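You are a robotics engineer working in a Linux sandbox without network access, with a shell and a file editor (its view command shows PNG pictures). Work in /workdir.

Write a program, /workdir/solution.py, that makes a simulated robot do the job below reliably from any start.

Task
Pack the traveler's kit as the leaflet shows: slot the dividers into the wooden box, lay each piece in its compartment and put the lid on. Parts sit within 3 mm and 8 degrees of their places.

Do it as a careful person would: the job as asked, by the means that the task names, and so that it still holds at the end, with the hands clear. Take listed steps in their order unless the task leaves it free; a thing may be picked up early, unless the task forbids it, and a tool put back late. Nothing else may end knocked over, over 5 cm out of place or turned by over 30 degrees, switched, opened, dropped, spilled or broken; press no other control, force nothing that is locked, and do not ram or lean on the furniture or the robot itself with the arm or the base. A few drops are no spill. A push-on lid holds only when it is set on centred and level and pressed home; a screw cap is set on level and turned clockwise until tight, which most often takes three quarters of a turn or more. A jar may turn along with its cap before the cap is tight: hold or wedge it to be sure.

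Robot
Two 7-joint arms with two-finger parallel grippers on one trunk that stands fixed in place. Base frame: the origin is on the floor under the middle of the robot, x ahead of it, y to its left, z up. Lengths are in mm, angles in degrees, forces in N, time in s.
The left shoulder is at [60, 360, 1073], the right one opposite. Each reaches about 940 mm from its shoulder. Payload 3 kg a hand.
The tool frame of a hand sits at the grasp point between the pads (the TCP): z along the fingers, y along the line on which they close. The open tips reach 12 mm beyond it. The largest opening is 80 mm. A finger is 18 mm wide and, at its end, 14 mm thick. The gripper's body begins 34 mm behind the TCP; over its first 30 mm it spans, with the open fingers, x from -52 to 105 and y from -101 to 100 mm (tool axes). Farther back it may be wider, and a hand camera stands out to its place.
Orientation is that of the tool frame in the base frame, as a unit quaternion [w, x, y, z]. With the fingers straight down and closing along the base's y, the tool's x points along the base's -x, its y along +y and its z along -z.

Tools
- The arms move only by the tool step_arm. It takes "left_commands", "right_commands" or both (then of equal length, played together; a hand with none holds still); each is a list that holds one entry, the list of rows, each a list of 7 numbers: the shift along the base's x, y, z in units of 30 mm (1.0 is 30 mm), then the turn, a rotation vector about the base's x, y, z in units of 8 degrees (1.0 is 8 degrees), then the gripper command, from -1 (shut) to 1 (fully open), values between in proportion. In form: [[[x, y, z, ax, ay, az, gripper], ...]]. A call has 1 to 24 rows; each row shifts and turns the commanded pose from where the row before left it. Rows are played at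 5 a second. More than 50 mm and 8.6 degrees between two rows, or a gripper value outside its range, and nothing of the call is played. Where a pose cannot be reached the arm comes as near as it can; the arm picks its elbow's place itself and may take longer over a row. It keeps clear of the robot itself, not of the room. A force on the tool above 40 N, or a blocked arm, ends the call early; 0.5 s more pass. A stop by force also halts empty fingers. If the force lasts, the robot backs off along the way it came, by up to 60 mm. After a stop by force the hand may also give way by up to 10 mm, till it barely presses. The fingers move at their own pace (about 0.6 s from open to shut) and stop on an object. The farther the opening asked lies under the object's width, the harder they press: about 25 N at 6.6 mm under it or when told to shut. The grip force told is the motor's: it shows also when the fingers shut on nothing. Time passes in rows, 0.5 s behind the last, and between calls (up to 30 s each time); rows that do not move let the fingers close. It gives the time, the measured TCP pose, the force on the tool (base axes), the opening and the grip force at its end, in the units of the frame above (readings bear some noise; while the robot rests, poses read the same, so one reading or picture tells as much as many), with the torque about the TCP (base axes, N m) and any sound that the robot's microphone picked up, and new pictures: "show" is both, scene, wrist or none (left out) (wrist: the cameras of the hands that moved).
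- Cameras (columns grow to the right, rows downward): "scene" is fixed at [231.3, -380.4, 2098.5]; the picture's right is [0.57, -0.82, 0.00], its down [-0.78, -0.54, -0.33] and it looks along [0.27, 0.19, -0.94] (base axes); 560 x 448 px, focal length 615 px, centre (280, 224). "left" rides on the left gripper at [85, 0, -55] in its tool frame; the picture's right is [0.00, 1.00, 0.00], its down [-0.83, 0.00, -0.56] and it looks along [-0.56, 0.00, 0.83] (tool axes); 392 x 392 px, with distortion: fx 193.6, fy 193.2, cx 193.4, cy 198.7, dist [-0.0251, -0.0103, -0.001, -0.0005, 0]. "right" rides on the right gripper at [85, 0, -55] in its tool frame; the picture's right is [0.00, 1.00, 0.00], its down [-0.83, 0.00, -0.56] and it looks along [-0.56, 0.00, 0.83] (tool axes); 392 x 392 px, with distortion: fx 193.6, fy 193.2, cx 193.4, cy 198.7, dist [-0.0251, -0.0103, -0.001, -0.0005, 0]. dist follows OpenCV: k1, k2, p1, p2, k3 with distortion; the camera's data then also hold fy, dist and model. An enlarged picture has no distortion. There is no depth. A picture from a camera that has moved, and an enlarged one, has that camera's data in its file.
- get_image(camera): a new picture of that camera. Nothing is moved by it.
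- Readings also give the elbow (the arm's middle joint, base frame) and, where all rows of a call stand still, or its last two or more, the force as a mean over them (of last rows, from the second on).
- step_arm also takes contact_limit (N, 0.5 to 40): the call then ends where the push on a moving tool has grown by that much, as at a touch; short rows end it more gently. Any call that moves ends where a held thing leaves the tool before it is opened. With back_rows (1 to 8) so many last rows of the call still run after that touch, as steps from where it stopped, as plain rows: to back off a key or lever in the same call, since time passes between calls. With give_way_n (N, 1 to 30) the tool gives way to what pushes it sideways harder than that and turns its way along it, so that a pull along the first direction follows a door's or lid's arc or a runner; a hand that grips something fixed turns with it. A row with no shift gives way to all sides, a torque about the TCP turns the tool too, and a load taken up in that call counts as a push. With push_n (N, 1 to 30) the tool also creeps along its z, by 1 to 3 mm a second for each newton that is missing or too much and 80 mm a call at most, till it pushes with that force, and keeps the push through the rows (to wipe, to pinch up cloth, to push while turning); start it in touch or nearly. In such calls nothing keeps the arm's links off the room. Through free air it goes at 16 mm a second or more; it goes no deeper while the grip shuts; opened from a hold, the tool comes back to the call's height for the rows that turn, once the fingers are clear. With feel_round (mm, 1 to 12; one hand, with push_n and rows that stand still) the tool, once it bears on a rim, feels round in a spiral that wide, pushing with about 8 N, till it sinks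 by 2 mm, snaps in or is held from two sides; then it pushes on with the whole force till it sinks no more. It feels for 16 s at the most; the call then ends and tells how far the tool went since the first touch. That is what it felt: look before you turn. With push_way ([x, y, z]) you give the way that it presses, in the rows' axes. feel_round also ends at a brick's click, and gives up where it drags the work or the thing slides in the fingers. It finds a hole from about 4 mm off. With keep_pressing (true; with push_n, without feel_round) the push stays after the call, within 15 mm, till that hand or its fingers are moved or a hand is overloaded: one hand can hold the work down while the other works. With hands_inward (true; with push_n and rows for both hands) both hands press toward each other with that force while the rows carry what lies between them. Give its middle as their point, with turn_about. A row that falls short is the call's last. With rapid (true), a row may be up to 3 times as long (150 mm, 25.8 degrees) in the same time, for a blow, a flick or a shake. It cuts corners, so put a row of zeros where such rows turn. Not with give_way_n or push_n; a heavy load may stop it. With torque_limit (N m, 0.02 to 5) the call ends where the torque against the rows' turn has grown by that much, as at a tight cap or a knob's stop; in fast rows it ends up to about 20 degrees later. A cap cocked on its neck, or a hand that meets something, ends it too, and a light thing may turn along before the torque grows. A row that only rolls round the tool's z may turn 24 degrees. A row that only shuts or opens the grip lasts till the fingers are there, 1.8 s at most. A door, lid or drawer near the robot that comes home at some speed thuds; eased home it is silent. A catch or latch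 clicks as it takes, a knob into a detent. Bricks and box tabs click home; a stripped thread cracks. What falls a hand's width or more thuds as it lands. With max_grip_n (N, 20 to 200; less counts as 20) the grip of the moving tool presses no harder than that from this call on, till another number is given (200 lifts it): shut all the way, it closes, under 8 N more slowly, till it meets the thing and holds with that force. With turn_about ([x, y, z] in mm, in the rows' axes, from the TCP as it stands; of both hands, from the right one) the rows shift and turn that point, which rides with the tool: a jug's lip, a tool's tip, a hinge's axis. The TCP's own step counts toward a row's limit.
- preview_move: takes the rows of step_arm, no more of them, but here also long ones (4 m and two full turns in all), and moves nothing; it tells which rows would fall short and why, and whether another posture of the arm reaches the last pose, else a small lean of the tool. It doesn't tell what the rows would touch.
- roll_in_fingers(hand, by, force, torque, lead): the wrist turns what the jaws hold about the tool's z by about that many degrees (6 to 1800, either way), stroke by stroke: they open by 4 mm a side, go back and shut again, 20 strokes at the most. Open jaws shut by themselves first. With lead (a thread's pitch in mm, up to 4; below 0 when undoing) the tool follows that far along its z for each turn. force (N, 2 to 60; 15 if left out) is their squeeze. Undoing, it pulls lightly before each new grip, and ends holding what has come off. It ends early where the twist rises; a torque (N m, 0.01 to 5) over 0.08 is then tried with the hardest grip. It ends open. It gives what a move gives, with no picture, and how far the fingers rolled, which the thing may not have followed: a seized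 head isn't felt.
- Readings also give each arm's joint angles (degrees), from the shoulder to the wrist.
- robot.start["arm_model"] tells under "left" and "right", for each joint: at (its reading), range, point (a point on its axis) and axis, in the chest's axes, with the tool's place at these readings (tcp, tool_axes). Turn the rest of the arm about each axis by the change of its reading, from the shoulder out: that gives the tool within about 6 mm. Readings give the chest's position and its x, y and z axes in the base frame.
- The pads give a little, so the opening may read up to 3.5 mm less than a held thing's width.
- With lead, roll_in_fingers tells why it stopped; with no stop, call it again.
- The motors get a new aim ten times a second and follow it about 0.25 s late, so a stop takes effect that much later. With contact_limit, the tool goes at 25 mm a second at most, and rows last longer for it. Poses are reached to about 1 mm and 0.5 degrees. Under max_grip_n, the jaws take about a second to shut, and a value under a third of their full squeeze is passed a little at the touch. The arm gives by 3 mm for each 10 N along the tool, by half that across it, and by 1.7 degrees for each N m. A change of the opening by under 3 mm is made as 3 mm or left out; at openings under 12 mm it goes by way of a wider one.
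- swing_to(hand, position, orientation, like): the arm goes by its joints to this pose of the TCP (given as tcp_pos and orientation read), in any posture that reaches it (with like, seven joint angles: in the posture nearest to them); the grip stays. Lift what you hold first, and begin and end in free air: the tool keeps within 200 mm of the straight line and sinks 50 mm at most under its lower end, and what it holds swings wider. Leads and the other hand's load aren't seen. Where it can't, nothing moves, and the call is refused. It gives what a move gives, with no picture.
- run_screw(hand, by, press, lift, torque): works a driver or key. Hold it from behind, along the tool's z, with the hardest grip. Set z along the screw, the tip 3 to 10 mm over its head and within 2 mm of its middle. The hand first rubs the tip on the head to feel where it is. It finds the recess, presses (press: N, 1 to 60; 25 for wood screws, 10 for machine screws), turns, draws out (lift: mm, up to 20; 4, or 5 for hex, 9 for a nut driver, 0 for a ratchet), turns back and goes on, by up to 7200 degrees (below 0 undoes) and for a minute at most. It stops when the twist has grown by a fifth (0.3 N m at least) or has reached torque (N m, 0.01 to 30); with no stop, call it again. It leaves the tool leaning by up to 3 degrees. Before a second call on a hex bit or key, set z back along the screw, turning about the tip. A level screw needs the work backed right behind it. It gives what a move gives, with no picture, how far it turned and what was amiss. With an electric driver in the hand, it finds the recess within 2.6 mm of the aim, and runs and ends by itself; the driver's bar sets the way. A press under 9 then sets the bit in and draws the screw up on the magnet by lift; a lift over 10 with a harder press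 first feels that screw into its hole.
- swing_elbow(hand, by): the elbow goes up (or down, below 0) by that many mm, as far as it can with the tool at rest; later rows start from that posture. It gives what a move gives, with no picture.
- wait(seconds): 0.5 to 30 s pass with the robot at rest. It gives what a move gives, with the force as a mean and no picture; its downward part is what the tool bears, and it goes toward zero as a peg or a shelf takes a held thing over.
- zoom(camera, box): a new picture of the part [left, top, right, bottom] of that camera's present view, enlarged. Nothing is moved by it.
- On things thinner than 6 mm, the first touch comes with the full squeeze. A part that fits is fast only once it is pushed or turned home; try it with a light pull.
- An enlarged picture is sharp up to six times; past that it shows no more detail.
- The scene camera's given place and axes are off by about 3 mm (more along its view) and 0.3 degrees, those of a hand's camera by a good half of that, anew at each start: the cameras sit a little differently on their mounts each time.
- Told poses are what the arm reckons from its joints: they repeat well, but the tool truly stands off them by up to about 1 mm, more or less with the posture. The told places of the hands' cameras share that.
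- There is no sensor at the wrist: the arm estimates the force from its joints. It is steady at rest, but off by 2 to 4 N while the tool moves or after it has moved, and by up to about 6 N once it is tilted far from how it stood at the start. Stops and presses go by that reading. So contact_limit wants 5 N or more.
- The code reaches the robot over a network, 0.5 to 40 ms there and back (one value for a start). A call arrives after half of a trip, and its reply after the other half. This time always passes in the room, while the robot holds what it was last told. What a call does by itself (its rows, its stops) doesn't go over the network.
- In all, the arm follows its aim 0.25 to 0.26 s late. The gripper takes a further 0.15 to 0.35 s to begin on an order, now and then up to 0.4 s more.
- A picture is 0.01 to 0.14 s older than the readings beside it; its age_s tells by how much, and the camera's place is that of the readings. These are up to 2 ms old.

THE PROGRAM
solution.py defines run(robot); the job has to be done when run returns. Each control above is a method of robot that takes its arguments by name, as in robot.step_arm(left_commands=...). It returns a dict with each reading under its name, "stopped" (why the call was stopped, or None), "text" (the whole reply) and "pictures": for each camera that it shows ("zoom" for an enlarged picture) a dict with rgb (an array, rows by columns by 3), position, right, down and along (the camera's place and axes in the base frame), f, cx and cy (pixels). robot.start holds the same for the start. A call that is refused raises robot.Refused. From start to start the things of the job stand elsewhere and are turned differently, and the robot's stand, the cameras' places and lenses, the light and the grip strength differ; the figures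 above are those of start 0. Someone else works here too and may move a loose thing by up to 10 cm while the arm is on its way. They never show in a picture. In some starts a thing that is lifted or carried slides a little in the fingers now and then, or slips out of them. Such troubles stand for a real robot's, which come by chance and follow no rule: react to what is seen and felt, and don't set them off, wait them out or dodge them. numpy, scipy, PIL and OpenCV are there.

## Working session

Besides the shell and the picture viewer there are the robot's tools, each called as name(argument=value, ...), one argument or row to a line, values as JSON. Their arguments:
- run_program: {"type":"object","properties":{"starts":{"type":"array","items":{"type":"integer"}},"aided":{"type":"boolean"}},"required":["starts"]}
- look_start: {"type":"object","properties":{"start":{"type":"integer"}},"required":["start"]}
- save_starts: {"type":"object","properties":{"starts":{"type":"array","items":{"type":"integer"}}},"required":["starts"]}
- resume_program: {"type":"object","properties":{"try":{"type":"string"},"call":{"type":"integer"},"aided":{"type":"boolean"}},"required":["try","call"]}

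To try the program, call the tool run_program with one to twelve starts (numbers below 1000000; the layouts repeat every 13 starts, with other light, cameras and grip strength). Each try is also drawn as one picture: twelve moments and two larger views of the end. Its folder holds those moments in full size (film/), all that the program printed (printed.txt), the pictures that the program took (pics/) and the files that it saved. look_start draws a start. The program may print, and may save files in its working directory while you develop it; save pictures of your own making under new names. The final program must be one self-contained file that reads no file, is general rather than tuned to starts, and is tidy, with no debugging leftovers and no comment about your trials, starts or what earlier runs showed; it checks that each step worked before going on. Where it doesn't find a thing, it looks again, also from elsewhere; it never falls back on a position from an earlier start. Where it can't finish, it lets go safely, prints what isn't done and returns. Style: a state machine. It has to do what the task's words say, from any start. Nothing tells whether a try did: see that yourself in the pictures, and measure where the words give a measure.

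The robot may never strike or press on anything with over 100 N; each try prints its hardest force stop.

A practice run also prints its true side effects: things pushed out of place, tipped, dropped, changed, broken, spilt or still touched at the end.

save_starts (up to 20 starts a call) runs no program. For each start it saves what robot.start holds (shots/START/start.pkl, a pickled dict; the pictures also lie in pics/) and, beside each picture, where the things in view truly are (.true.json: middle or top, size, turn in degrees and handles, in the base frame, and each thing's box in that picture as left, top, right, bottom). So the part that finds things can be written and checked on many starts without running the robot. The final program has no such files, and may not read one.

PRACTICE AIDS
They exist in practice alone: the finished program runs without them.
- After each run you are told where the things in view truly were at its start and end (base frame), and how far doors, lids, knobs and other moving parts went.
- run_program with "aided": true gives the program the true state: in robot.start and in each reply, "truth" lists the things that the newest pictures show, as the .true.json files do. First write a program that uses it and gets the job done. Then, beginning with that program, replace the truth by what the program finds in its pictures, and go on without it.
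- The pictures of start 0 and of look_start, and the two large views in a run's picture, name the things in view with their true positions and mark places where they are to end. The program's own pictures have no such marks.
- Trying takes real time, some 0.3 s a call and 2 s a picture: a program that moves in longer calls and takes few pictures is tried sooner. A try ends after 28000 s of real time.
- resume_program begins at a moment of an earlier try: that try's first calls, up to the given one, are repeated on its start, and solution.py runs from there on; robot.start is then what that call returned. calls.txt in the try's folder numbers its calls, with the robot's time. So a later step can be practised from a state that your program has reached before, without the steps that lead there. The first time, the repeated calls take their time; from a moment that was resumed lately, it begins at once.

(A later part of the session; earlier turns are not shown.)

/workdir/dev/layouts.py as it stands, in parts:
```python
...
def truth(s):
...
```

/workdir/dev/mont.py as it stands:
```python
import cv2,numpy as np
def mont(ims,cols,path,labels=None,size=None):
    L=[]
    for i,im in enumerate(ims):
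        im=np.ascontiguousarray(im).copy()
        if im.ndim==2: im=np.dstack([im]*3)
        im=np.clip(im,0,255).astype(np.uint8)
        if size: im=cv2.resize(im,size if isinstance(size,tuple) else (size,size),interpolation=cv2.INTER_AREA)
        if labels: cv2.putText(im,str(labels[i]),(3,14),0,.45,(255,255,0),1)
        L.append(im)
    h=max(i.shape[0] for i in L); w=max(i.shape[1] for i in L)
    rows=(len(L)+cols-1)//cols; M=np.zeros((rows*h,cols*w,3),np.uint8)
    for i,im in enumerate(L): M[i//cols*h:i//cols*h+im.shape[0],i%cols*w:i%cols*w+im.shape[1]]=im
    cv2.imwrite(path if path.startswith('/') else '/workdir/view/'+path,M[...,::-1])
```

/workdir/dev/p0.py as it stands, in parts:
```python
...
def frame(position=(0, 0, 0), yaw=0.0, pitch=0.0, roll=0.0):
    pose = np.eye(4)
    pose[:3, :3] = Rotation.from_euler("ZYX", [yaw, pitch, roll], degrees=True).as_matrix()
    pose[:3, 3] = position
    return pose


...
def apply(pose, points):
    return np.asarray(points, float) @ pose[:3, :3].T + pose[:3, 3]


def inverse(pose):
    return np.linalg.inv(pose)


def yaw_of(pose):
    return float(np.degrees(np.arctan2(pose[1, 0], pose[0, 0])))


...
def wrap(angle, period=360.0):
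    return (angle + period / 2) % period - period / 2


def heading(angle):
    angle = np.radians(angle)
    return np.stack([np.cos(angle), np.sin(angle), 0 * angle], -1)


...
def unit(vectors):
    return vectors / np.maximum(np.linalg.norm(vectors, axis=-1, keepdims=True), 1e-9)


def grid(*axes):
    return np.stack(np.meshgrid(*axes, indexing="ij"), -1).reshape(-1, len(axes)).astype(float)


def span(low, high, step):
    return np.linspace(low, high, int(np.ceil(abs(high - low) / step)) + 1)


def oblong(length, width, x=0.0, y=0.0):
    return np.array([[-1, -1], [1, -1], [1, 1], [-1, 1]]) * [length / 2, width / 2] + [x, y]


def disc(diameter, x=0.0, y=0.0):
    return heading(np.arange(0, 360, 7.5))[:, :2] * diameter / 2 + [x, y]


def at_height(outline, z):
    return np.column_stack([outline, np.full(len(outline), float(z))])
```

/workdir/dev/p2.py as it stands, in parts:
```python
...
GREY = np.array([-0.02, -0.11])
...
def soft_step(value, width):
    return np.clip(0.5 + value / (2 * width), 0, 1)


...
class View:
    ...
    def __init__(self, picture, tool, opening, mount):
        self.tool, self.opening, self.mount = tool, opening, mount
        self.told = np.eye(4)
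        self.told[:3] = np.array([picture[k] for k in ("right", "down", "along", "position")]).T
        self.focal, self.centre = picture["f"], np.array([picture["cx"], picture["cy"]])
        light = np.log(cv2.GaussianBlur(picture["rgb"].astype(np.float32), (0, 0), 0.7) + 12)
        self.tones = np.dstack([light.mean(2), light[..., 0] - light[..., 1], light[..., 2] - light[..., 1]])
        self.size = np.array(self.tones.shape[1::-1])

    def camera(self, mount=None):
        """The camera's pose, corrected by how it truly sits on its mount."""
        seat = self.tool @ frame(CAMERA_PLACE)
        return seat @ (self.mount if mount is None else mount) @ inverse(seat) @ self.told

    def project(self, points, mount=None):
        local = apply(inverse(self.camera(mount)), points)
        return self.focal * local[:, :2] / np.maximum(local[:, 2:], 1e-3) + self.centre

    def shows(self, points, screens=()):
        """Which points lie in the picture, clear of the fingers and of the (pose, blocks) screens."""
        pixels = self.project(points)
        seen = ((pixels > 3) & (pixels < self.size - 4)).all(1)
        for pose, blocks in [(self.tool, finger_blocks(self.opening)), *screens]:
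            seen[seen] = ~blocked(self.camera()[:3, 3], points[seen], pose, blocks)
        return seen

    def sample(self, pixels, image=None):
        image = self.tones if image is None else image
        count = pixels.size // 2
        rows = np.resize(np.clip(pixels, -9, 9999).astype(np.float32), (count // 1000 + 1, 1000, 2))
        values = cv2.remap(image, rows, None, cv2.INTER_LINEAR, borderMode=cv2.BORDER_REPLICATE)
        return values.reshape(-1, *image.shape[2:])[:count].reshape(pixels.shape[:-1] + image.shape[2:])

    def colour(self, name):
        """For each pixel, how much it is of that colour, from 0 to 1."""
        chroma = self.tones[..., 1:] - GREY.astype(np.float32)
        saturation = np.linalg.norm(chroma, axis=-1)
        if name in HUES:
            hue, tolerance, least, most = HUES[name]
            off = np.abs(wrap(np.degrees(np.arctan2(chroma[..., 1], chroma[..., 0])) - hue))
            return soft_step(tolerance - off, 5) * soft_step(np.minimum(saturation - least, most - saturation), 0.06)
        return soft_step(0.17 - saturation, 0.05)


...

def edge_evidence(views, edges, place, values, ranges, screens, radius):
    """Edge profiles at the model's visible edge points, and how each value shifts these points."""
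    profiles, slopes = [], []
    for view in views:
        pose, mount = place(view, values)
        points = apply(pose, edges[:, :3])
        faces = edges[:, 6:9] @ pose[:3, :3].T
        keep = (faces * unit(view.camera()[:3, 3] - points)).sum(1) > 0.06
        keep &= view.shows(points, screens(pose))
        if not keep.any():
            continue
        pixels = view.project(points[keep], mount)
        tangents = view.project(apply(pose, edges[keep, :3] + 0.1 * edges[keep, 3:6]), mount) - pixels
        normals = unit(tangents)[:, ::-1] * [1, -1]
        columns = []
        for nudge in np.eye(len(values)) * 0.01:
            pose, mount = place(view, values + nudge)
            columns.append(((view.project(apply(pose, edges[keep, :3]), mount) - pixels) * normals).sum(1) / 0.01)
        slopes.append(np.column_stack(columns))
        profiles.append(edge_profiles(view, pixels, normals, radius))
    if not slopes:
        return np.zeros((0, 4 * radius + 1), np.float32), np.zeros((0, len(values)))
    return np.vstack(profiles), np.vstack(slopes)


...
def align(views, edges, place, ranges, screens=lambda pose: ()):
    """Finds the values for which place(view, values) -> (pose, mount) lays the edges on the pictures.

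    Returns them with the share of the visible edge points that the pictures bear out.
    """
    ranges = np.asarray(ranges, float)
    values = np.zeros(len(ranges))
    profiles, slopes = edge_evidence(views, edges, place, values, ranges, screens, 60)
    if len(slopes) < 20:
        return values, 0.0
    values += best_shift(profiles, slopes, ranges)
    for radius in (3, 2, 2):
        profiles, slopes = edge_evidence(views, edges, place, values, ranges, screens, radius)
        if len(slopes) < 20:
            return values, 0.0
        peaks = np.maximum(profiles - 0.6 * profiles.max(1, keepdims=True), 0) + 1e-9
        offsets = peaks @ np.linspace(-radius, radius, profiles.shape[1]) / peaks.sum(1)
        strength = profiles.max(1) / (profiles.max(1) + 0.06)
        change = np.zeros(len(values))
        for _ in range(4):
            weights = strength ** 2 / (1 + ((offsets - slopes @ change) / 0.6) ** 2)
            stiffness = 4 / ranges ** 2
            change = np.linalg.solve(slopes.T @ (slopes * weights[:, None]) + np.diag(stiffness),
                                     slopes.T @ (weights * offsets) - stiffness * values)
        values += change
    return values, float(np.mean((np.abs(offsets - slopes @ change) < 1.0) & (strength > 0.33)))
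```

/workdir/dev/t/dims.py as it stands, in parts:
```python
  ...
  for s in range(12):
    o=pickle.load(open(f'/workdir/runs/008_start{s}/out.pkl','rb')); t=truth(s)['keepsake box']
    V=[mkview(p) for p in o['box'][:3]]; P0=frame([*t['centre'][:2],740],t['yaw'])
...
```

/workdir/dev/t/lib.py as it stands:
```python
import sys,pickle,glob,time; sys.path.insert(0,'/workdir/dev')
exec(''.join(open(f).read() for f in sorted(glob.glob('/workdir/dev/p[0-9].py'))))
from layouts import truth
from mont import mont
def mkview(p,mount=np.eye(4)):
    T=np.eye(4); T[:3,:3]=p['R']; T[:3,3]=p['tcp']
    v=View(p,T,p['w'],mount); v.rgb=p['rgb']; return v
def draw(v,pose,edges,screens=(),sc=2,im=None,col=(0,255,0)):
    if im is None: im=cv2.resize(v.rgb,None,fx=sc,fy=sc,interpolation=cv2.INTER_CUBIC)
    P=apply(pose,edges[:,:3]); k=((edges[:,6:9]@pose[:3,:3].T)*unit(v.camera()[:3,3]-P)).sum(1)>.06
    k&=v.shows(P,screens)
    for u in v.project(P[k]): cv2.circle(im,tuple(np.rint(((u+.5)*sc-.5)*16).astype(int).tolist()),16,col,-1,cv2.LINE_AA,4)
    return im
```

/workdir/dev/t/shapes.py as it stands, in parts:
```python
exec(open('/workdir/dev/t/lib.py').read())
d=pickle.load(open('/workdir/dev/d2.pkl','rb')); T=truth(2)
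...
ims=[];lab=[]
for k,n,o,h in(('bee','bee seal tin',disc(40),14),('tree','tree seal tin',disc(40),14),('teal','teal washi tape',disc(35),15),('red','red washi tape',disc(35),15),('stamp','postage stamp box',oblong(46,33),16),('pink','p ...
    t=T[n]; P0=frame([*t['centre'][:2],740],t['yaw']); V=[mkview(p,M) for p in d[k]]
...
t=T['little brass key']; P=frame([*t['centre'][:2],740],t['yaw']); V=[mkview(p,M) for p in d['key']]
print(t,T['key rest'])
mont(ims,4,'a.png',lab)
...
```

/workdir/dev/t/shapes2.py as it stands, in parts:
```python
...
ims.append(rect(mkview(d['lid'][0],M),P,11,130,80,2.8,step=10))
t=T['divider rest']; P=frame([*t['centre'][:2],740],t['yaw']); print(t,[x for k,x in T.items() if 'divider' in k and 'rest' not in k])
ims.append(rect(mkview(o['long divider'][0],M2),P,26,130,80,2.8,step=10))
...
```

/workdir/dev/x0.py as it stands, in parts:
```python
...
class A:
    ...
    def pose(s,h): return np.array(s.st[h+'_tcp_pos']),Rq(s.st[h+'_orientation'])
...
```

View /workdir/view/a.png

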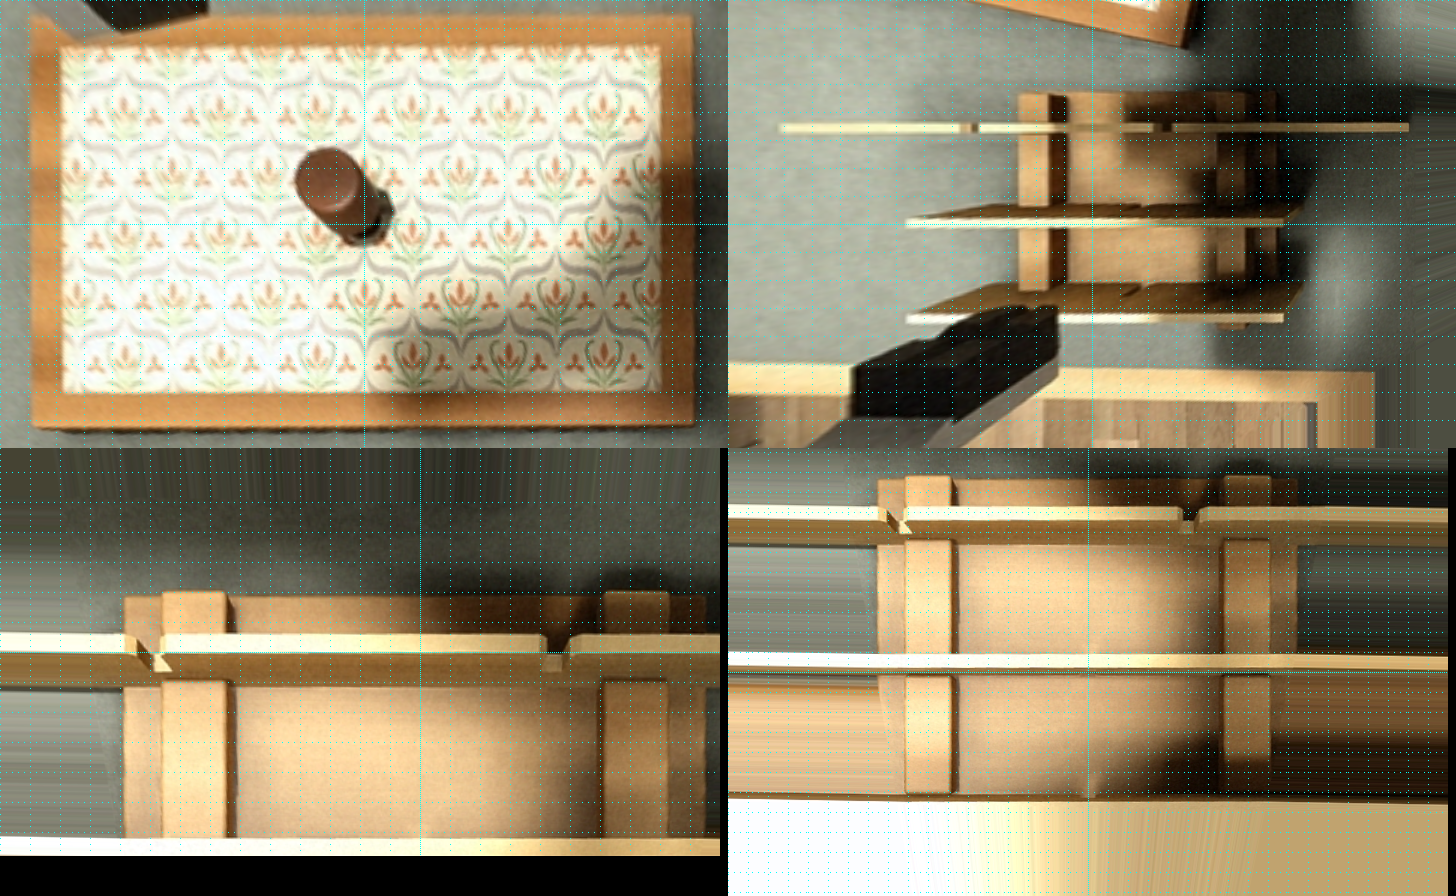

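```bash
cd /workdir; cat > dev/p1.py <<'E'

# ------------------------------------------------------------------------------- the things

def rim(outline, z, step, side=1, face=1):
    """Edge points round an outline, as rows of point, tangent and the normals of the two faces there.

    side is 1 for an outer wall and -1 for an inner one; face is 1 for a top edge and -1 for a foot.
    """
    legs = np.roll(outline, -1, axis=0) - outline
    ends = np.concatenate([[0], np.cumsum(np.linalg.norm(legs, axis=1))])
    if len(outline) == 4:
        way = np.concatenate([np.linspace(a, b, 2 * max(int((b - a) / step), 4) + 1)[1::2]
                              for a, b in zip(ends, ends[1:])])
    else:
        way = np.arange(step / 2, ends[-1], step)
    leg = np.searchsorted(ends, way) - 1
    tangents = unit(legs[leg])
    points = outline[leg] + tangents * (way - ends[leg])[:, None]
    return np.hstack([at_height(points, z), at_height(tangents, 0),
                      at_height(side * tangents[:, ::-1] * [1, -1], 0), at_height(0 * points, face)])


def prism(outline, height, step):
    """The edges of a body that stands on this outline."""
    edges = [rim(outline, height, step), rim(outline, 0, 2 * step, face=-1)]
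    if len(outline) == 4:
        edges += [[[x, y, z, *UP, np.sign(x), 0, 0, 0, np.sign(y), 0]]
                  for x, y in outline for z in np.linspace(2, height - 2, 6)]
    return np.vstack(edges)


def block(length, width, top, x=0.0, y=0.0, bottom=0.0):
    return x, y, length, width, bottom, top


@dataclass
class Kind:
    """What a thing looks like.

    patches: (outline, colour, weight) in the plane at the height face; each is painted over those before.
    turn: the turn after which the patches repeat, 0 for none at all.
    """
    size: tuple
    edges: np.ndarray
    face: float
    patches: list
    turn: float = 180.0
    round: bool = False
    blocks: list = None

    def __post_init__(self):
        self.blocks = self.blocks or [block(*self.size)]

    def outline(self, margin=0.0):
        length, width = self.size[0] + 2 * margin, self.size[1] + 2 * margin
        return disc(length) if self.round else oblong(length, width)


def flat_piece(size, colour, edges=(), patches=()):
    outline = oblong(*size[:2])
    return Kind(size, np.vstack([prism(outline, size[2], 1.5), *edges]), size[2],
                [(oblong(size[0] + 18, size[1] + 18), colour, -1), (outline, colour, 1), *patches])


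def tape(colour):
    edges = np.vstack([prism(disc(35), 15, 1.2), rim(disc(26), 15, 1.2, side=-1)])
    patches = [(disc(52), colour, -1), (disc(35), colour, 1.2), (disc(22), colour, -0.4)]
    return Kind((35, 35, 15), edges, 15, patches, turn=0, round=True)


def tin(colour):
    radii = np.array([170, 169, 166, 163, 161, 159, 159, 158, 157, 156, 157, 159, 164, 168, 169, 166, 161, 156,
                      156, 167, 179, 175, 166, 164, 163, 163, 164, 165, 164, 162, 158, 156, 155, 158, 164, 168])
    seal = heading(np.arange(0, 360, 10))[:, :2] * radii[:, None] / 10
    edges = np.vstack([prism(disc(40), 13, 1.5), rim(seal, 13.7, 0.8)])
    return Kind((40, 40, 16), edges, 14, [(disc(50), colour, -1.3), (disc(32), colour, 1)], turn=0, round=True)


def divider(length):
    patches = [(oblong(length + 14, 20), "wood", -1), (oblong(length, 5), "wood", 1)]
    return Kind((length, 3, 22), prism(oblong(length, 3), 22, 2.5), 22, patches)


def key():
    bow = disc(1) * [15, 18.5] + [30.5, 0]
    hole = disc(1) * [10, 13.5] + [30.5, 0]
    edges = np.vstack([rim(oblong(50, 4.3, -14.5), 2.5, 1.2), rim(bow, 2.5, 1), rim(hole, 2.5, 1, side=-1),
                       rim(oblong(7, 6, -33, -5.1), 3, 1)])
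    patches = [(oblong(92, 30), "wood", -1), (oblong(78, 5), "wood", 1), (bow, "wood", 1), (hole, "wood", -1)]
    return Kind((78, 20, 5), edges, 2.5, patches, turn=360,
                blocks=[block(78, 5, 5), block(16, 19, 4, 30.5), block(8, 7, 4, -33, -5)])


FLOOR, RIB_TOP, RIM, LIP = 5.0, 26.0, 40.0, 6.0
CROSS_SLOTS = (-45.0, 24.0)
WALLS = [block(237, 6, RIM, 0, 70.5), block(237, 6, RIM, 0, -70.5),
         block(6, 147, RIM, 115.5), block(6, 147, RIM, -115.5)]
RIBS = [block(12, 5, RIB_TOP, x, y) for x in CROSS_SLOTS for y in (-65, 65)]
RIBS += [block(5, 12, RIB_TOP, x) for x in (-110, 110)]
KNOB, KNOB_TOP = 22.0, 32.0

KINDS = {
    "box": Kind((237, 147, RIM),
                np.vstack([rim(oblong(237, 147), RIM, 4), rim(oblong(225, 135), RIM, 4, side=-1),
                           rim(oblong(225, 135), FLOOR, 7, side=-1, face=-1)]),
                20, [(oblong(275, 185), "red", -1), (oblong(222, 132), "red", 1.4)],
                blocks=[*WALLS, *RIBS, block(237, 147, FLOOR)]),
    "lid": Kind((237, 147, 11), np.vstack([rim(oblong(237, 147), 11, 4), rim(oblong(214, 124), 11, 4)]),
                11, [(oblong(262, 172), "wood", -0.5), (oblong(237, 147), "wood", 1), (oblong(214, 124), "wood", -0.5),
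                     (oblong(214, 124), "white", 0.5)],
                blocks=[block(237, 147, 11), block(KNOB, KNOB, KNOB_TOP)]),
    "divider rest": Kind((110, 100, 12),
                         np.vstack([rim(oblong(110, 100), 4, 3), rim(oblong(12, 100, -40), 12, 3),
                                    rim(oblong(12, 100, 40), 12, 3)]),
                         8, [(oblong(140, 130), "wood", -1), (oblong(110, 100), "wood", 1.2)],
                         blocks=[block(110, 100, 4), block(12, 100, 12, -40), block(12, 100, 12, 40)]),
    "key rest": Kind((70, 32, 11),
                     np.vstack([rim(oblong(70, 32), 3, 2), rim(oblong(8, 31, -27), 11, 2), rim(oblong(8, 31, 27), 11, 2)]),
                     7, [(oblong(92, 52), "wood", -1), (oblong(70, 32), "wood", 1)],
                     blocks=[block(70, 32, 3), block(8, 32, 11, -27), block(8, 32, 11, 27)]),
    "long divider": divider(224),
    "first short divider": divider(134),
    "second short divider": divider(134),
    "bee tin": tin("wood"),
    "tree tin": tin("green"),
    "teal tape": tape("teal"),
    "stamp box": flat_piece((46, 33, 16), "blue", [rim(oblong(19.3, 25.4, x), 16, 2) for x in (-10.7, 10.7)],
                            [(oblong(39, 24), "blue", -0.3)]),
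    "pink tickets": flat_piece((64, 32, 16), "pink"),
    "manila tags": flat_piece((70, 35, 15), "yellow"),
    "red tape": tape("red"),
    "key": key(),
}

PLACES = {  # in the box's frame, in the leaflet's order
    "long divider": frame((0, 0, FLOOR)),
    "first short divider": frame((CROSS_SLOTS[0], 0, FLOOR), 90),
    "second short divider": frame((CROSS_SLOTS[1], 0, FLOOR), 90),
    "bee tin": frame((-79.5, 34.5, FLOOR)),
    "tree tin": frame((-79.5, -34.5, FLOOR)),
    "teal tape": frame((-10.5, 34.5, FLOOR)),
    "stamp box": frame((-10.5, -34.5, FLOOR)),
    "pink tickets": frame((69, 34.5, FLOOR)),
    "manila tags": frame((69, -34.5, FLOOR)),
    "red tape": frame((-10.5, 34.5, FLOOR + 15)),
    "key": frame((69.5, -34.5, FLOOR + 15)),
    "lid": frame((0, 0, RIM - LIP)),
}
DIVIDERS = list(PLACES)[:3]
PIECES = list(PLACES)[3:-1]

E
python3 - <<'E'
s=open('/workdir/dev/p2.py').read()
s=s.replace("""        faces = edges[:, 6:9] @ pose[:3, :3].T
        keep = (faces * unit(view.camera()[:3, 3] - points)).sum(1) > 0.06
        keep &= view.shows(points, screens(pose))
""","""        keep = facing(edges, apply(inverse(pose), view.camera()[:3, 3])) & view.shows(points, screens(pose))
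""")
s=s.replace("def edge_evidence(views, edges, place, values, ranges, screens, radius):","""def facing(edges, eye):
    sight = unit(eye - edges[:, :3])
    return np.maximum((edges[:, 6:9] * sight).sum(1), (edges[:, 9:] * sight).sum(1)) > 0.06


def edge_evidence(views, edges, place, values, screens, radius):""").replace("values, ranges, screens, 60","values, screens, 60").replace("values, ranges, screens, radius","values, screens, radius")
s=s.replace("""        self.size = np.array(self.tones.shape[1::-1])
""","""        self.size = np.array(self.tones.shape[1::-1])
        plain = self.tones[np.linalg.norm(self.tones[..., 1:] - GREY, axis=-1) < 0.16]
        self.grey = np.median(plain, axis=0) if len(plain) > 5000 else np.float32([4.8, *GREY])
""")
s=s.replace("chroma = self.tones[..., 1:] - GREY.astype(np.float32)","chroma = self.tones[..., 1:] - self.grey[1:]")
s=s.replace("return soft_step(0.17 - saturation, 0.05)","return soft_step(0.2 - saturation, 0.05) * soft_step(self.tones[..., 0] - self.grey[0] - 0.25, 0.1)")
s+='''

CELL = 2.0
CORNER = np.array([480.0, -720.0])
SHAPE = (280, 560)


def cell_points(z):
    return at_height(grid(np.arange(SHAPE[0]), np.arange(SHAPE[1])) * CELL + CORNER, z)


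def paint(raster, outline, value, corner=CORNER, cell=CELL):
    corners = np.rint((outline[:, :2] - corner)[:, ::-1] / cell * 16).astype(np.int32)
    return cv2.fillPoly(raster, [corners], float(value), shift=4)


def footprint(name, pose, margin=0.0):
    return apply(pose, at_height(KINDS[name].outline(margin), 0))[:, :2]


def colour_map(views, colour, z):
    """How much of that colour the pictures show in each cell of the level plane at z."""
    points = cell_points(z)
    total, count = np.zeros((2, len(points)), np.float32)
    for view in views:
        seen = view.shows(points)
        total[seen] += view.sample(view.project(points[seen]), view.colour(colour))
        count += seen
    return (total / np.maximum(count, 1)).reshape(SHAPE)


def search(views, kind, allowed, base=TABLE):
    """The level pose, with its middle in an allowed cell, at which the patches match best, and the match."""
    maps = {colour: colour_map(views, colour, base + kind.face) for colour in {p[1] for p in kind.patches}}
    half = int(max(np.linalg.norm(p[0], axis=1).max() for p in kind.patches) / CELL) + 2
    best = (-np.inf, None)
    for yaw in np.arange(0, kind.turn, 3 if kind.size[0] > 100 else 7.5) if kind.turn else [0.0]:
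        match = 0
        for colour, plane in maps.items():
            weights = np.zeros((2 * half + 1,) * 2, np.float32)
            for outline, _, weight in [p for p in kind.patches if p[1] == colour]:
                paint(weights, apply(frame(yaw=yaw), at_height(outline, 0)), weight, -half * CELL)
            for weight in set(np.unique(weights)) - {0}:
                weights[weights == weight] /= (weights == weight).sum()
            match = match + cv2.filter2D(plane, -1, weights, borderType=cv2.BORDER_CONSTANT)
        match = np.where(allowed, match, -9)
        cell = np.unravel_index(match.argmax(), SHAPE)
        if match[cell] > best[0]:
            best = float(match[cell]), frame((*(CORNER + CELL * np.array(cell)), base), yaw)
    return best[1], best[0]


def border(plane, starts, towards, sideways):
    """The line through one of the starts past which the plane's value rises most, as a pose and the rise.

    The pose's x points across the line, in about the direction towards.
    """
    best = (-np.inf, None)
    for yaw in towards + np.arange(-12, 12.1, 1.0):
        offsets = apply(frame(yaw=yaw), grid([-10, -6, -2, 2, 6, 10], sideways, [0]))[:, :2]
        cells = np.rint((starts[:, None] + offsets - CORNER) / CELL).astype(int).clip(0, np.array(SHAPE) - 1)
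        values = plane[cells[..., 0], cells[..., 1]].reshape(len(starts), 2, -1).mean(2)
        rise = values[:, 1] - values[:, 0]
        if rise.max() > best[0]:
            best = float(rise.max()), frame((*starts[rise.argmax()], TABLE), yaw)
    return best[1], best[0]


def fit(views, name, pose, shift=4.0, turn=4.0, rise=0.0, lean=0.0, screens=()):
    """The pose near the given one that fits the pictures best, and how well it does."""
    kind = KINDS[name]
    ranges = np.maximum([shift, shift, rise, turn, lean, lean], 1e-3)
    free = ranges > 1e-3
    middle = frame((0, 0, kind.face))

    def place(_, values):
        change = np.zeros(6)
        change[free] = values
        return pose @ middle @ frame(change[:3], *change[3:]) @ inverse(middle), None

    own = WALLS if name == "box" else []
    values, quality = align(views, kind.edges, place, ranges[free], lambda at: [(at, own), *screens])
    return place(None, values)[0], quality

'''
open('/workdir/dev/p2.py','w').write(s)
s=open('/workdir/dev/t/lib.py').read()
s=s.replace("k=((edges[:,6:9]@pose[:3,:3].T)*unit(v.camera()[:3,3]-P)).sum(1)>.06","k=facing(edges,apply(inverse(pose),v.camera()[:3,3]))")
s+='''
TN={'box':'keepsake box','lid':'keepsake box lid','divider rest':'divider rest','key rest':'key rest','long divider':'long divider','bee tin':'bee seal tin','tree tin':'tree seal tin','teal tape':'teal washi tape','stamp box':'postage stamp box','pink tickets':'pink ticket bundle','manila tags':'manila tag bundle','red tape':'red washi tape','key':'little brass key'}
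def alltruth(s):
    T={}
    for k in (s%13,s%13+13):
        if k<20: T.update(truth(k))
    o=glob.glob(f'/workdir/runs/008_start{s%13}/out.pkl')
    if o:
        for p in pickle.load(open(o[0],'rb'))['survey']:
            for t in p['truth']:
                if 'short' not in t['name'] and 'size' in t: T.setdefault(t['name'],t)
    return T
def tpose(t): return frame([*t['centre'][:2],t['foot_top_z'][0]],t['yaw'])
'''
open('/workdir/dev/t/lib.py','w').write(s)
E
cat > dev/t/surv.py <<'E'
exec(open('/workdir/dev/t/lib.py').read())
for s in range(12):
    o=pickle.load(open(f'/workdir/runs/008_start{s}/out.pkl','rb')); T=alltruth(s); V=[mkview(p) for p in o['survey']]
    t0=time.time()
    wood=colour_map(V,'wood',TABLE)
    near,a=border(wood,grid(span(500,640,2),[-150]),180,span(-250,250,10))
    right,b=border(wood,grid([720],span(-700,-440,2)),-90,span(-130,130,5))
    far,c=border(colour_map(V,'white',TABLE),grid(span(880,1020,2),span(-260,-60,20)),0,span(-170,170,5))
    print(s,*[f'{p[0,3]:.0f},{p[1,3]:.0f},{yaw_of(p):.0f} ({q:.2f})' for p,q in((near,a),(right,b),(far,c))])
    pts=cell_points(TABLE); ok=np.ones(len(pts),bool)
    for p in(near,right,far): ok&=apply(inverse(p),pts)[:,0]<0
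    ok=ok.reshape(SHAPE).astype(np.uint8); out=[]
    for n in('box','lid','divider rest','pink tickets','stamp box','teal tape','red tape','tree tin','manila tags','key rest','bee tin'):
        P,m=search(V,KINDS[n],ok>0); Q,q=fit(V,n,P,7,6 if KINDS[n].turn else 0,3)
        paint(ok,footprint(n,Q,12),0)
        t=T.get(TN[n])
        if t: 
            e=[np.linalg.norm(X[:2,3]-t['centre'][:2]) for X in (P,Q)]; dy=wrap(yaw_of(Q)-t['yaw'],180) if KINDS[n].turn else 0
            out.append(f"{n[:5]} {m:.2f}/{q:.2f} {e[0]:.0f}>{e[1]:.0f},{dy:.0f}"+('!!!' if e[1]>6 or abs(dy)>4 else ''))
    print('   ',' | '.join(out),'%.1fs'%(time.time()-t0))
E
python3 dev/t/surv.py
```

```text
0 552,-150,180 (0.78) 720,-530,-90 (0.95) 936,-200,-1 (0.63)
    box 1.16/0.80 1>1,-0 | lid 0.93/0.82 2>0,0 | divid 0.95/0.69 3>0,-0 | pink  0.89/0.86 2>2,-1 | stamp 0.68/0.65 2>1,0 | teal  0.84/0.44 2>2,0 | red t 0.93/0.49 1>1,0 | tree  0.74/0.73 2>1,0 | manil 0.75/0.73 0>2,1 | key r 0.84/0.64 3>2,-0 | bee t 0.81/0.56 1>2,0 4.7s
1 548,-150,180 (0.91) 720,-528,-90 (1.00) 956,-160,0 (0.64)
    box 1.12/0.82 4>4,-0 | lid 0.86/0.95 6>5,-0 | divid 0.94/0.75 7>4,0 | pink  0.93/0.92 3>3,-0 | stamp 0.68/0.53 4>3,1 | teal  0.83/0.51 8>10,0!!! | red t 0.89/0.45 2>3,0 | tree  0.72/0.56 5>4,0 | manil 0.75/0.84 7>4,-0 | key r 0.88/0.78 5>4,0 | bee t 0.80/0.56 6>5,0 4.7s
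2 550,-150,180 (0.81) 720,-530,-90 (1.00) 940,-200,-3 (0.47)
    box 1.12/0.85 4>1,-1 | lid 1.11/0.98 2>1,0 | divid 0.97/0.75 3>1,-0 | pink  0.87/0.92 1>0,-1 | stamp 0.76/0.79 1>0,-0 | teal  0.89/0.46 1>2,0 | red t 0.83/0.55 0>2,0 | tree  0.80/0.65 2>1,0 | manil 0.68/0.90 1>0,1 | key r 0.88/0.80 0>1,0 | bee t 0.83/0.70 1>1,0 4.8s
3 544,-150,180 (0.96) 720,-530,-90 (0.99) 948,-160,0 (0.75)
    box 1.15/0.72 1>5,0 | lid 1.11/0.89 6>6,-0!!! | divid 1.00/0.61 6>7,-0!!! | pink  0.93/0.97 5>6,0 | stamp 0.56/0.42 6>5,0 | teal  0.76/0.52 6>8,0!!! | red t 0.97/0.37 6>5,0 | tree  0.45/0.63 5>5,0 | manil 0.66/0.76 9>6,-1!!! | key r 0.88/0.74 6>7,0!!! | bee t 0.77/0.49 2>5,0 4.7s
4 550,-150,180 (0.98) 720,-630,-90 (0.46) 952,-240,-1 (0.78)
    box 1.18/0.91 0>1,0 | lid 1.20/0.96 3>2,0 | divid 1.00/0.76 4>2,-0 | pink  0.81/0.88 4>3,1 | stamp 0.43/0.45 4>2,1 | teal  0.87/0.44 3>2,0 | red t 0.93/0.41 2>2,0 | tree  0.78/0.83 0>1,0 | manil 0.77/0.95 3>1,-1 | key r 0.90/0.79 3>2,0 | bee t 0.80/0.49 1>1,0 4.8s
5 552,-150,180 (0.99) 720,-528,-90 (0.99) 940,-180,3 (0.68)
    box 1.18/0.85 0>2,0 | lid 0.87/0.97 1>1,-0 | divid 0.98/0.58 1>2,-0 | pink  0.84/0.82 1>2,-0 | stamp 0.46/0.36 5>2,1 | teal  1.04/0.49 1>1,0 | red t 0.92/0.40 1>2,0 | tree  0.71/0.56 1>1,0 | manil 0.73/0.82 1>2,-0 | key r 0.85/0.76 1>2,-0 | bee t 0.82/0.51 2>3,0 4.5s
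6 550,-150,180 (0.94) 720,-532,-90 (1.00) 966,-180,0 (0.64)
    box 1.15/0.92 4>3,-1 | lid 0.91/0.97 2>3,-0 | divid 0.99/0.73 4>1,0 | pink  0.86/0.92 2>2,-0 | stamp 0.76/0.69 2>2,-0 | teal  0.82/0.53 2>3,0 | red t 0.82/0.47 3>5,0 | tree  0.82/0.73 2>2,0 | manil 0.68/0.79 4>2,-0 | key r 0.89/0.78 2>2,-1 | bee t 0.74/0.51 2>4,0 4.5s
7 548,-150,180 (0.93) 720,-528,-90 (1.00) 950,-140,0 (0.67)
    box 1.14/0.92 4>3,0 | lid 1.17/0.95 2>3,0 | divid 0.90/0.74 1>2,-0 | pink  0.83/0.94 1>2,-0 | stamp 0.73/0.64 2>3,-1 | teal  0.80/0.65 1>1,0 | red t 0.80/0.60 1>1,0 | tree  0.71/0.71 1>2,0 | manil 0.73/0.96 4>3,-0 | key r 0.89/0.78 3>3,-0 | bee t 0.88/0.75 4>3,0 4.5s
8 550,-150,180 (0.99) 720,-528,-90 (0.98) 944,-100,0 (0.41)
    box 1.12/0.83 1>1,1 | lid 1.06/0.98 3>2,-0 | divid 1.02/0.68 3>1,0 | pink  0.87/0.91 1>1,-0 | stamp 0.66/0.47 1>1,-1 | teal  0.93/0.38 3>2,0 | red t 0.92/0.43 3>2,0 | tree  0.75/0.70 1>2,0 | manil 0.66/0.79 6>3,0 | key r 0.89/0.80 1>1,0 | bee t 0.81/0.53 1>1,0 4.5s
9 548,-150,180 (0.99) 720,-530,-90 (0.98) 958,-160,0 (0.67)
    box 1.15/0.81 2>2,-0 | lid 1.05/0.99 6>4,0 | divid 1.04/0.66 6>3,-0 | pink  0.84/0.77 3>2,1 | stamp 0.42/0.48 6>4,-2 | teal  0.94/0.47 4>3,0 | red t 0.96/0.44 3>3,0 | tree  0.76/0.61 4>3,0 | manil 0.66/0.72 8>5,-0 | key r 0.87/0.79 4>3,0 | bee t 0.77/0.52 4>3,0 4.5s
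10 552,-150,180 (0.81) 720,-580,-90 (0.93) 948,-180,0 (0.65)
    box 1.13/0.72 2>3,0 | lid 1.12/0.98 2>3,-0 | divid 0.94/0.72 2>3,-0 | pink  0.87/0.87 1>2,-0 | stamp 0.57/0.45 5>2,-1 | teal  0.79/0.47 2>3,0 | red t 1.02/0.40 1>2,0 | tree  0.79/0.83 3>3,0 | manil 0.59/0.68 7>4,-0 | key r 0.86/0.78 1>2,-0 | bee t 0.82/0.57 3>5,0 4.4s
11 548,-150,180 (0.91) 720,-530,-90 (0.99) 962,-160,0 (0.59)
    box 1.18/0.87 1>2,0 | lid 1.00/0.97 2>2,0 | divid 0.82/0.69 5>5,-0 | pink  0.87/0.76 3>2,-0 | stamp 0.69/0.75 1>2,-0 | teal  0.97/0.58 0>1,0 | red t 0.87/0.57 2>1,0 | tree  0.82/0.72 1>1,0 | manil 0.66/0.89 7>2,-1 | key r 0.92/0.79 3>2,0 | bee t 0.72/0.62 2>2,0 4.4s
```

```bash
cd /workdir; grep '^go right' runs/008_start0/printed.txt | head -16 | cut -c1-150; python3 - <<'E'
import pickle
s=pickle.load(open('shots/0/start.pkl','rb'))
print(s['arm_model']['right']); print(s['text'][:1500])
for k in range(20):
    s=pickle.load(open(f'shots/{k}/start.pkl','rb')); print(k,s['left_tcp_pos'],s['right_tcp_pos'],s['right_orientation'],s['right_joint angles'],s['left_joint angles'][2])
E
```

```text
go right [ 568.3   37.1 1085. ] err [-0.6 -0.   0.5] 0.27 [19.6, 17.7, 21.3, 94.2, -7.0, 69.7, 4.5] [-1.2, -1.6, 0.4] t 5.4
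go right [ 673.4 -160.7 1085. ] err [-0.   0.4 -0.5] 0.54 [7.4, 16.8, 12.0, 94.6, -3.3, 68.9, 1.7] [-0.5, 0.2, 0.3] t 7.2
go right [ 704.6 -382.5 1085. ] err [-0.6 -0.3  0. ] 0.37 [-4.1, 16.4, 2.4, 94.8, -0.7, 68.7, 0.7] [0.7, 1.1, 0.4] t 8.9
go right [ 650 -300  900] err [0.9 0.7 0.8] 0.34 [1.4, 20.8, 4.6, 117.5, -2.8, 41.9, 8.0] [0.5, -1.3, 0.6] t 10.7
go right [ 742. -143.  900.] err [ 0.3 -0.1  0.5] 0.34 [12.7, 40.3, 6.3, 85.1, -5.2, 54.9, 20.4] [0.3, -0.7, -0.7] t 15.1
go right [ 772. -143.  890.] err [ 0.  -0.2 -0.5] 0.43 [12.4, 46.9, 6.2, 75.1, -4.9, 58.2, 19.0] [0.1, -0.1, -1.1] t 16.5
go right [ 742. -143.  900.] err [0.1 0.1 0.7] 0.35 [6.6, 41.0, 14.1, 85.0, -11.3, 55.4, -20.9] [-0.1, 0.9, 0.6] t 18.4
go right [ 772. -143.  890.] err [ 0.7 -0.3  0.7] 0.23 [2.2, 48.9, 20.9, 74.6, -18.2, 59.7, -64.5] [0.7, -0.5, 0.1] t 20.4
go right [ 742. -143.  900.] err [-0.9  0.3 -1.3] 0.18 [0.6, 42.2, 21.8, 85.3, -17.7, 55.7, -62.8] [-0.2, -0.6, -0.2] t 21.2
go right [ 772. -143.  890.] err [0.7 0.  0.7] 0.56 [-6.3, 52.9, 34.6, 73.2, -30.9, 63.4, -148.4] [-0.3, -0.1, -1.1] t 25.0
go right [ 742. -143.  900.] err [13.8 -0.5 -3.7] 63.97 [-27.9, 81.4, 84.2, 75.8, -80.1, 86.6, -208.8] [-0.2, -0.7, 0.9] t 28.0
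go right [ 772. -143.  890.] err [-16.1  -0.3   5.6] 24.13 [-28.1, 85.8, 89.2, 75.7, -85.6, 90.3, -208.4] [-0.5, -1.5, 1.0] t 28.7
go right [ 700 -200  900] err [55.9 56.7 -4.2] 104.13 [-28.1, 85.8, 89.2, 75.7, -85.6, 90.3, -208.4] [-0.3, -1.1, 0.7] t 29.4
go right [663.8 126.3 815. ] err [ 0.7 -0.4 -1.5] 0.4 [7.1, 85.1, 72.7, 55.5, -75.6, 78.8, -20.9] [-0.4, -1.6, -0.4] t 34.8
go right [ 771. -343.  815.] err [-46.8 204.2  -0.9] 34.55 [-29.5, 77.5, 71.1, 85.0, -75.6, 72.7, 16.6] [0.7, 0.0, 0.6] t 37.8
go right [ 694. -400.  815.] err [ 28.  262.5  -0.7] 34.55 [-29.5, 77.3, 71.0, 85.3, -75.3, 72.7, 16.8] [-0.7, -1.8, -0.5] t 38.6
{'at': [1.44, -24.2, 4.73, 157.2, 2.47, 46.92, 3.78], 'range': [[-164.0, 164.0], [-99.0, 99.0], [-164.0, 164.0], [6.0, 174.0], [-164.0, 164.0], [-33.0, 179.0], [-209.0, 119.0]], 'point': [[60.0, -360.0, 0.0], [60.0, -360.0, 0.0], [-69.5, -363.2, 288.2], [5.3, -354.6, 321.9], [341.2, -327.6, 120.1], [341.2, -327.6, 120.1], [429.0, -321.6, 13.1]], 'axis': [[0.0, 0.0, 1.0], [-0.0251, 0.9997, 0.0], [-0.4097, -0.0103, 0.9122], [-0.1001, 0.9944, -0.0338], [0.7291, 0.0502, -0.6825], [-0.0708, 0.9975, -0.0022], [0.0009, -0.0022, -1.0]], 'slides': [False, False, False, False, False, False, False], 'tcp': [429.1, -321.8, -86.9], 'tool_axes': [[-1.0, -0.0049, -0.0009], [-0.0049, 1.0, -0.0022], [0.0009, -0.0022, -1.0]]}
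t: 0.0
left_tcp_pos: [544.9, 144.6, 1036.4]
left_orientation: [0.0, 0.0, 1.0, 0.0]
left_ft_force: [0.0, 0.0, 0.0]
left_wrist_torque: [0.0, 0.0, 0.0]
left_width: 80.0
left_finger_force: 0.1
left_joint angles: [17.2, -0.8, 6.7, 124.9, 0.1, 55.9, 23.8]
left_elbow: [131.1, 328.1, 1390.1]
right_tcp_pos: [429.0, -321.9, 986.2]
right_orientation: [0.001, -0.003, 1.0, -0.001]
right_ft_force: [0.0, 0.0, 0.0]
right_wrist_torque: [0.0, 0.0, 0.0]
right_width: 80.0
right_finger_force: 0.1
right_joint angles: [1.4, -24.2, 4.7, 157.2, 2.5, 46.9, 3.8]
right_elbow: [4.9, -354.9, 1395.0]
chest position: [0.1, -0.0, 1073.1]
chest axes: [[1.0, 0.0, 0.0], [0.0, 1.0, 0.0], [0.0, 0.0, 1.0]]
0 [544.9, 144.6, 1036.4] [429.0, -321.9, 986.2] [0.001, -0.003, 1.0, -0.001] [1.4, -24.2, 4.7, 157.2, 2.5, 46.9, 3.8] 6.7
1 [675.7, 176.0, 1085.9] [547.0, -369.3, 1084.7] [-0.001, 0.001, 1.0, 0.0] [-1.1, -10.9, 0.0, 128.8, 0.0, 62.1, -1.1] 4.8
2 [407.0, 54.5, 1058.0] [432.4, -305.6, 1018.4] [0.0, 0.001, 1.0, 0.001] [4.0, -26.6, 4.3, 153.8, 2.5, 52.7, 6.4] 9.6
3 [478.3, 81.0, 1051.6] [447.8, -320.7, 1038.7] [0.0, 0.002, 1.0, 0.002] [1.0, -25.7, 4.6, 149.8, 2.6, 55.8, 3.9] 6.4
4 [568.6, 30.8, 1048.2] [527.5, -436.5, 1012.1] [0.0, 0.001, 1.0, 0.0] [-10.0, -8.3, 0.7, 137.4, 0.1, 50.9, -9.3] 5.7
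5 [416.1, 582.6, 986.6] [474.7, -376.6, 1032.7] [0.0, 0.001, 1.0, 0.0] [-3.4, -20.3, 1.0, 146.2, 0.5, 54.1, -2.6] -2.8
6 [624.8, 118.3, 1022.0] [487.8, -284.0, 1033.2] [0.001, 0.0, 1.0, 0.0] [5.2, -17.0, 4.8, 143.0, 1.7, 53.8, 8.7] 4.8
7 [652.9, 158.5, 1027.4] [552.8, -401.8, 1076.6] [0.0, -0.001, 1.0, -0.001] [-5.4, -9.2, 0.5, 128.3, 0.0, 60.9, -4.9] 6.4
8 [480.2, 64.9, 1034.0] [496.6, -351.4, 1030.5] [0.0, 0.0, 1.0, 0.0] [0.4, -16.2, 0.7, 142.7, 0.3, 53.6, 0.9] 6.4
9 [480.2, 69.7, 1017.4] [470.0, -244.0, 1043.3] [0.0, 0.0, 1.0, 0.0] [9.2, -19.2, 6.4, 143.4, 2.5, 55.7, 13.8] 5.5
10 [479.1, 75.0, 1029.9] [539.7, -288.9, 999.7] [0.0, 0.0, 1.0, 0.0] [5.6, -5.4, 2.9, 136.2, 0.4, 49.2, 8.2] 7.4
11 [496.0, 148.2, 1084.0] [490.7, -405.9, 1073.5] [0.0, 0.0, 1.0, 0.0] [-5.5, -19.8, -0.6, 139.4, -0.2, 60.5, -5.9] 6.5
12 [604.9, 200.0, 1078.8] [419.8, -302.9, 1063.0] [0.0, 0.0, 1.0, 0.0] [4.3, -32.5, 4.5, 151.4, 2.7, 61.0, 6.7] 4.8
13 [407.6, 49.8, 1063.7] [519.9, -339.5, 1078.8] [0.0, 0.0, 1.0, 0.0] [1.1, -15.2, 1.4, 134.2, 0.4, 61.0, 2.2] 6.2
14 [671.9, 170.7, 1089.6] [494.9, -269.9, 1003.5] [0.0, 0.0, 1.0, 0.0] [5.6, -12.7, 6.0, 143.5, 1.8, 49.1, 10.4] 5.0
15 [540.8, 141.2, 1050.1] [521.1, -397.5, 1005.5] [0.0, -0.001, 1.0, -0.001] [-4.9, -9.6, 0.2, 139.9, 0.0, 49.7, -4.7] 6.4
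16 [554.6, 122.5, 1065.1] [521.7, -365.2, 1005.8] [0.001, 0.001, 1.0, 0.0] [-1.5, -9.8, 0.9, 140.2, 0.2, 49.6, -0.7] 4.4
17 [569.9, 99.3, 998.3] [492.5, -473.8, 1066.2] [-0.001, 0.001, 1.0, 0.001] [-15.1, -16.8, 0.4, 137.6, 0.2, 59.2, -14.8] 6.5
18 [572.4, 133.4, 1077.2] [580.9, -363.8, 1087.5] [0.0, 0.0, 1.0, 0.0] [-0.7, -5.2, 0.2, 122.2, 0.0, 63.0, -0.4] 5.5
19 [586.5, 171.0, 995.0] [488.6, -287.5, 1055.9] [0.0, 0.0, 1.0, 0.0] [4.7, -18.5, 4.7, 140.9, 1.8, 57.6, 8.2] 7.7
```

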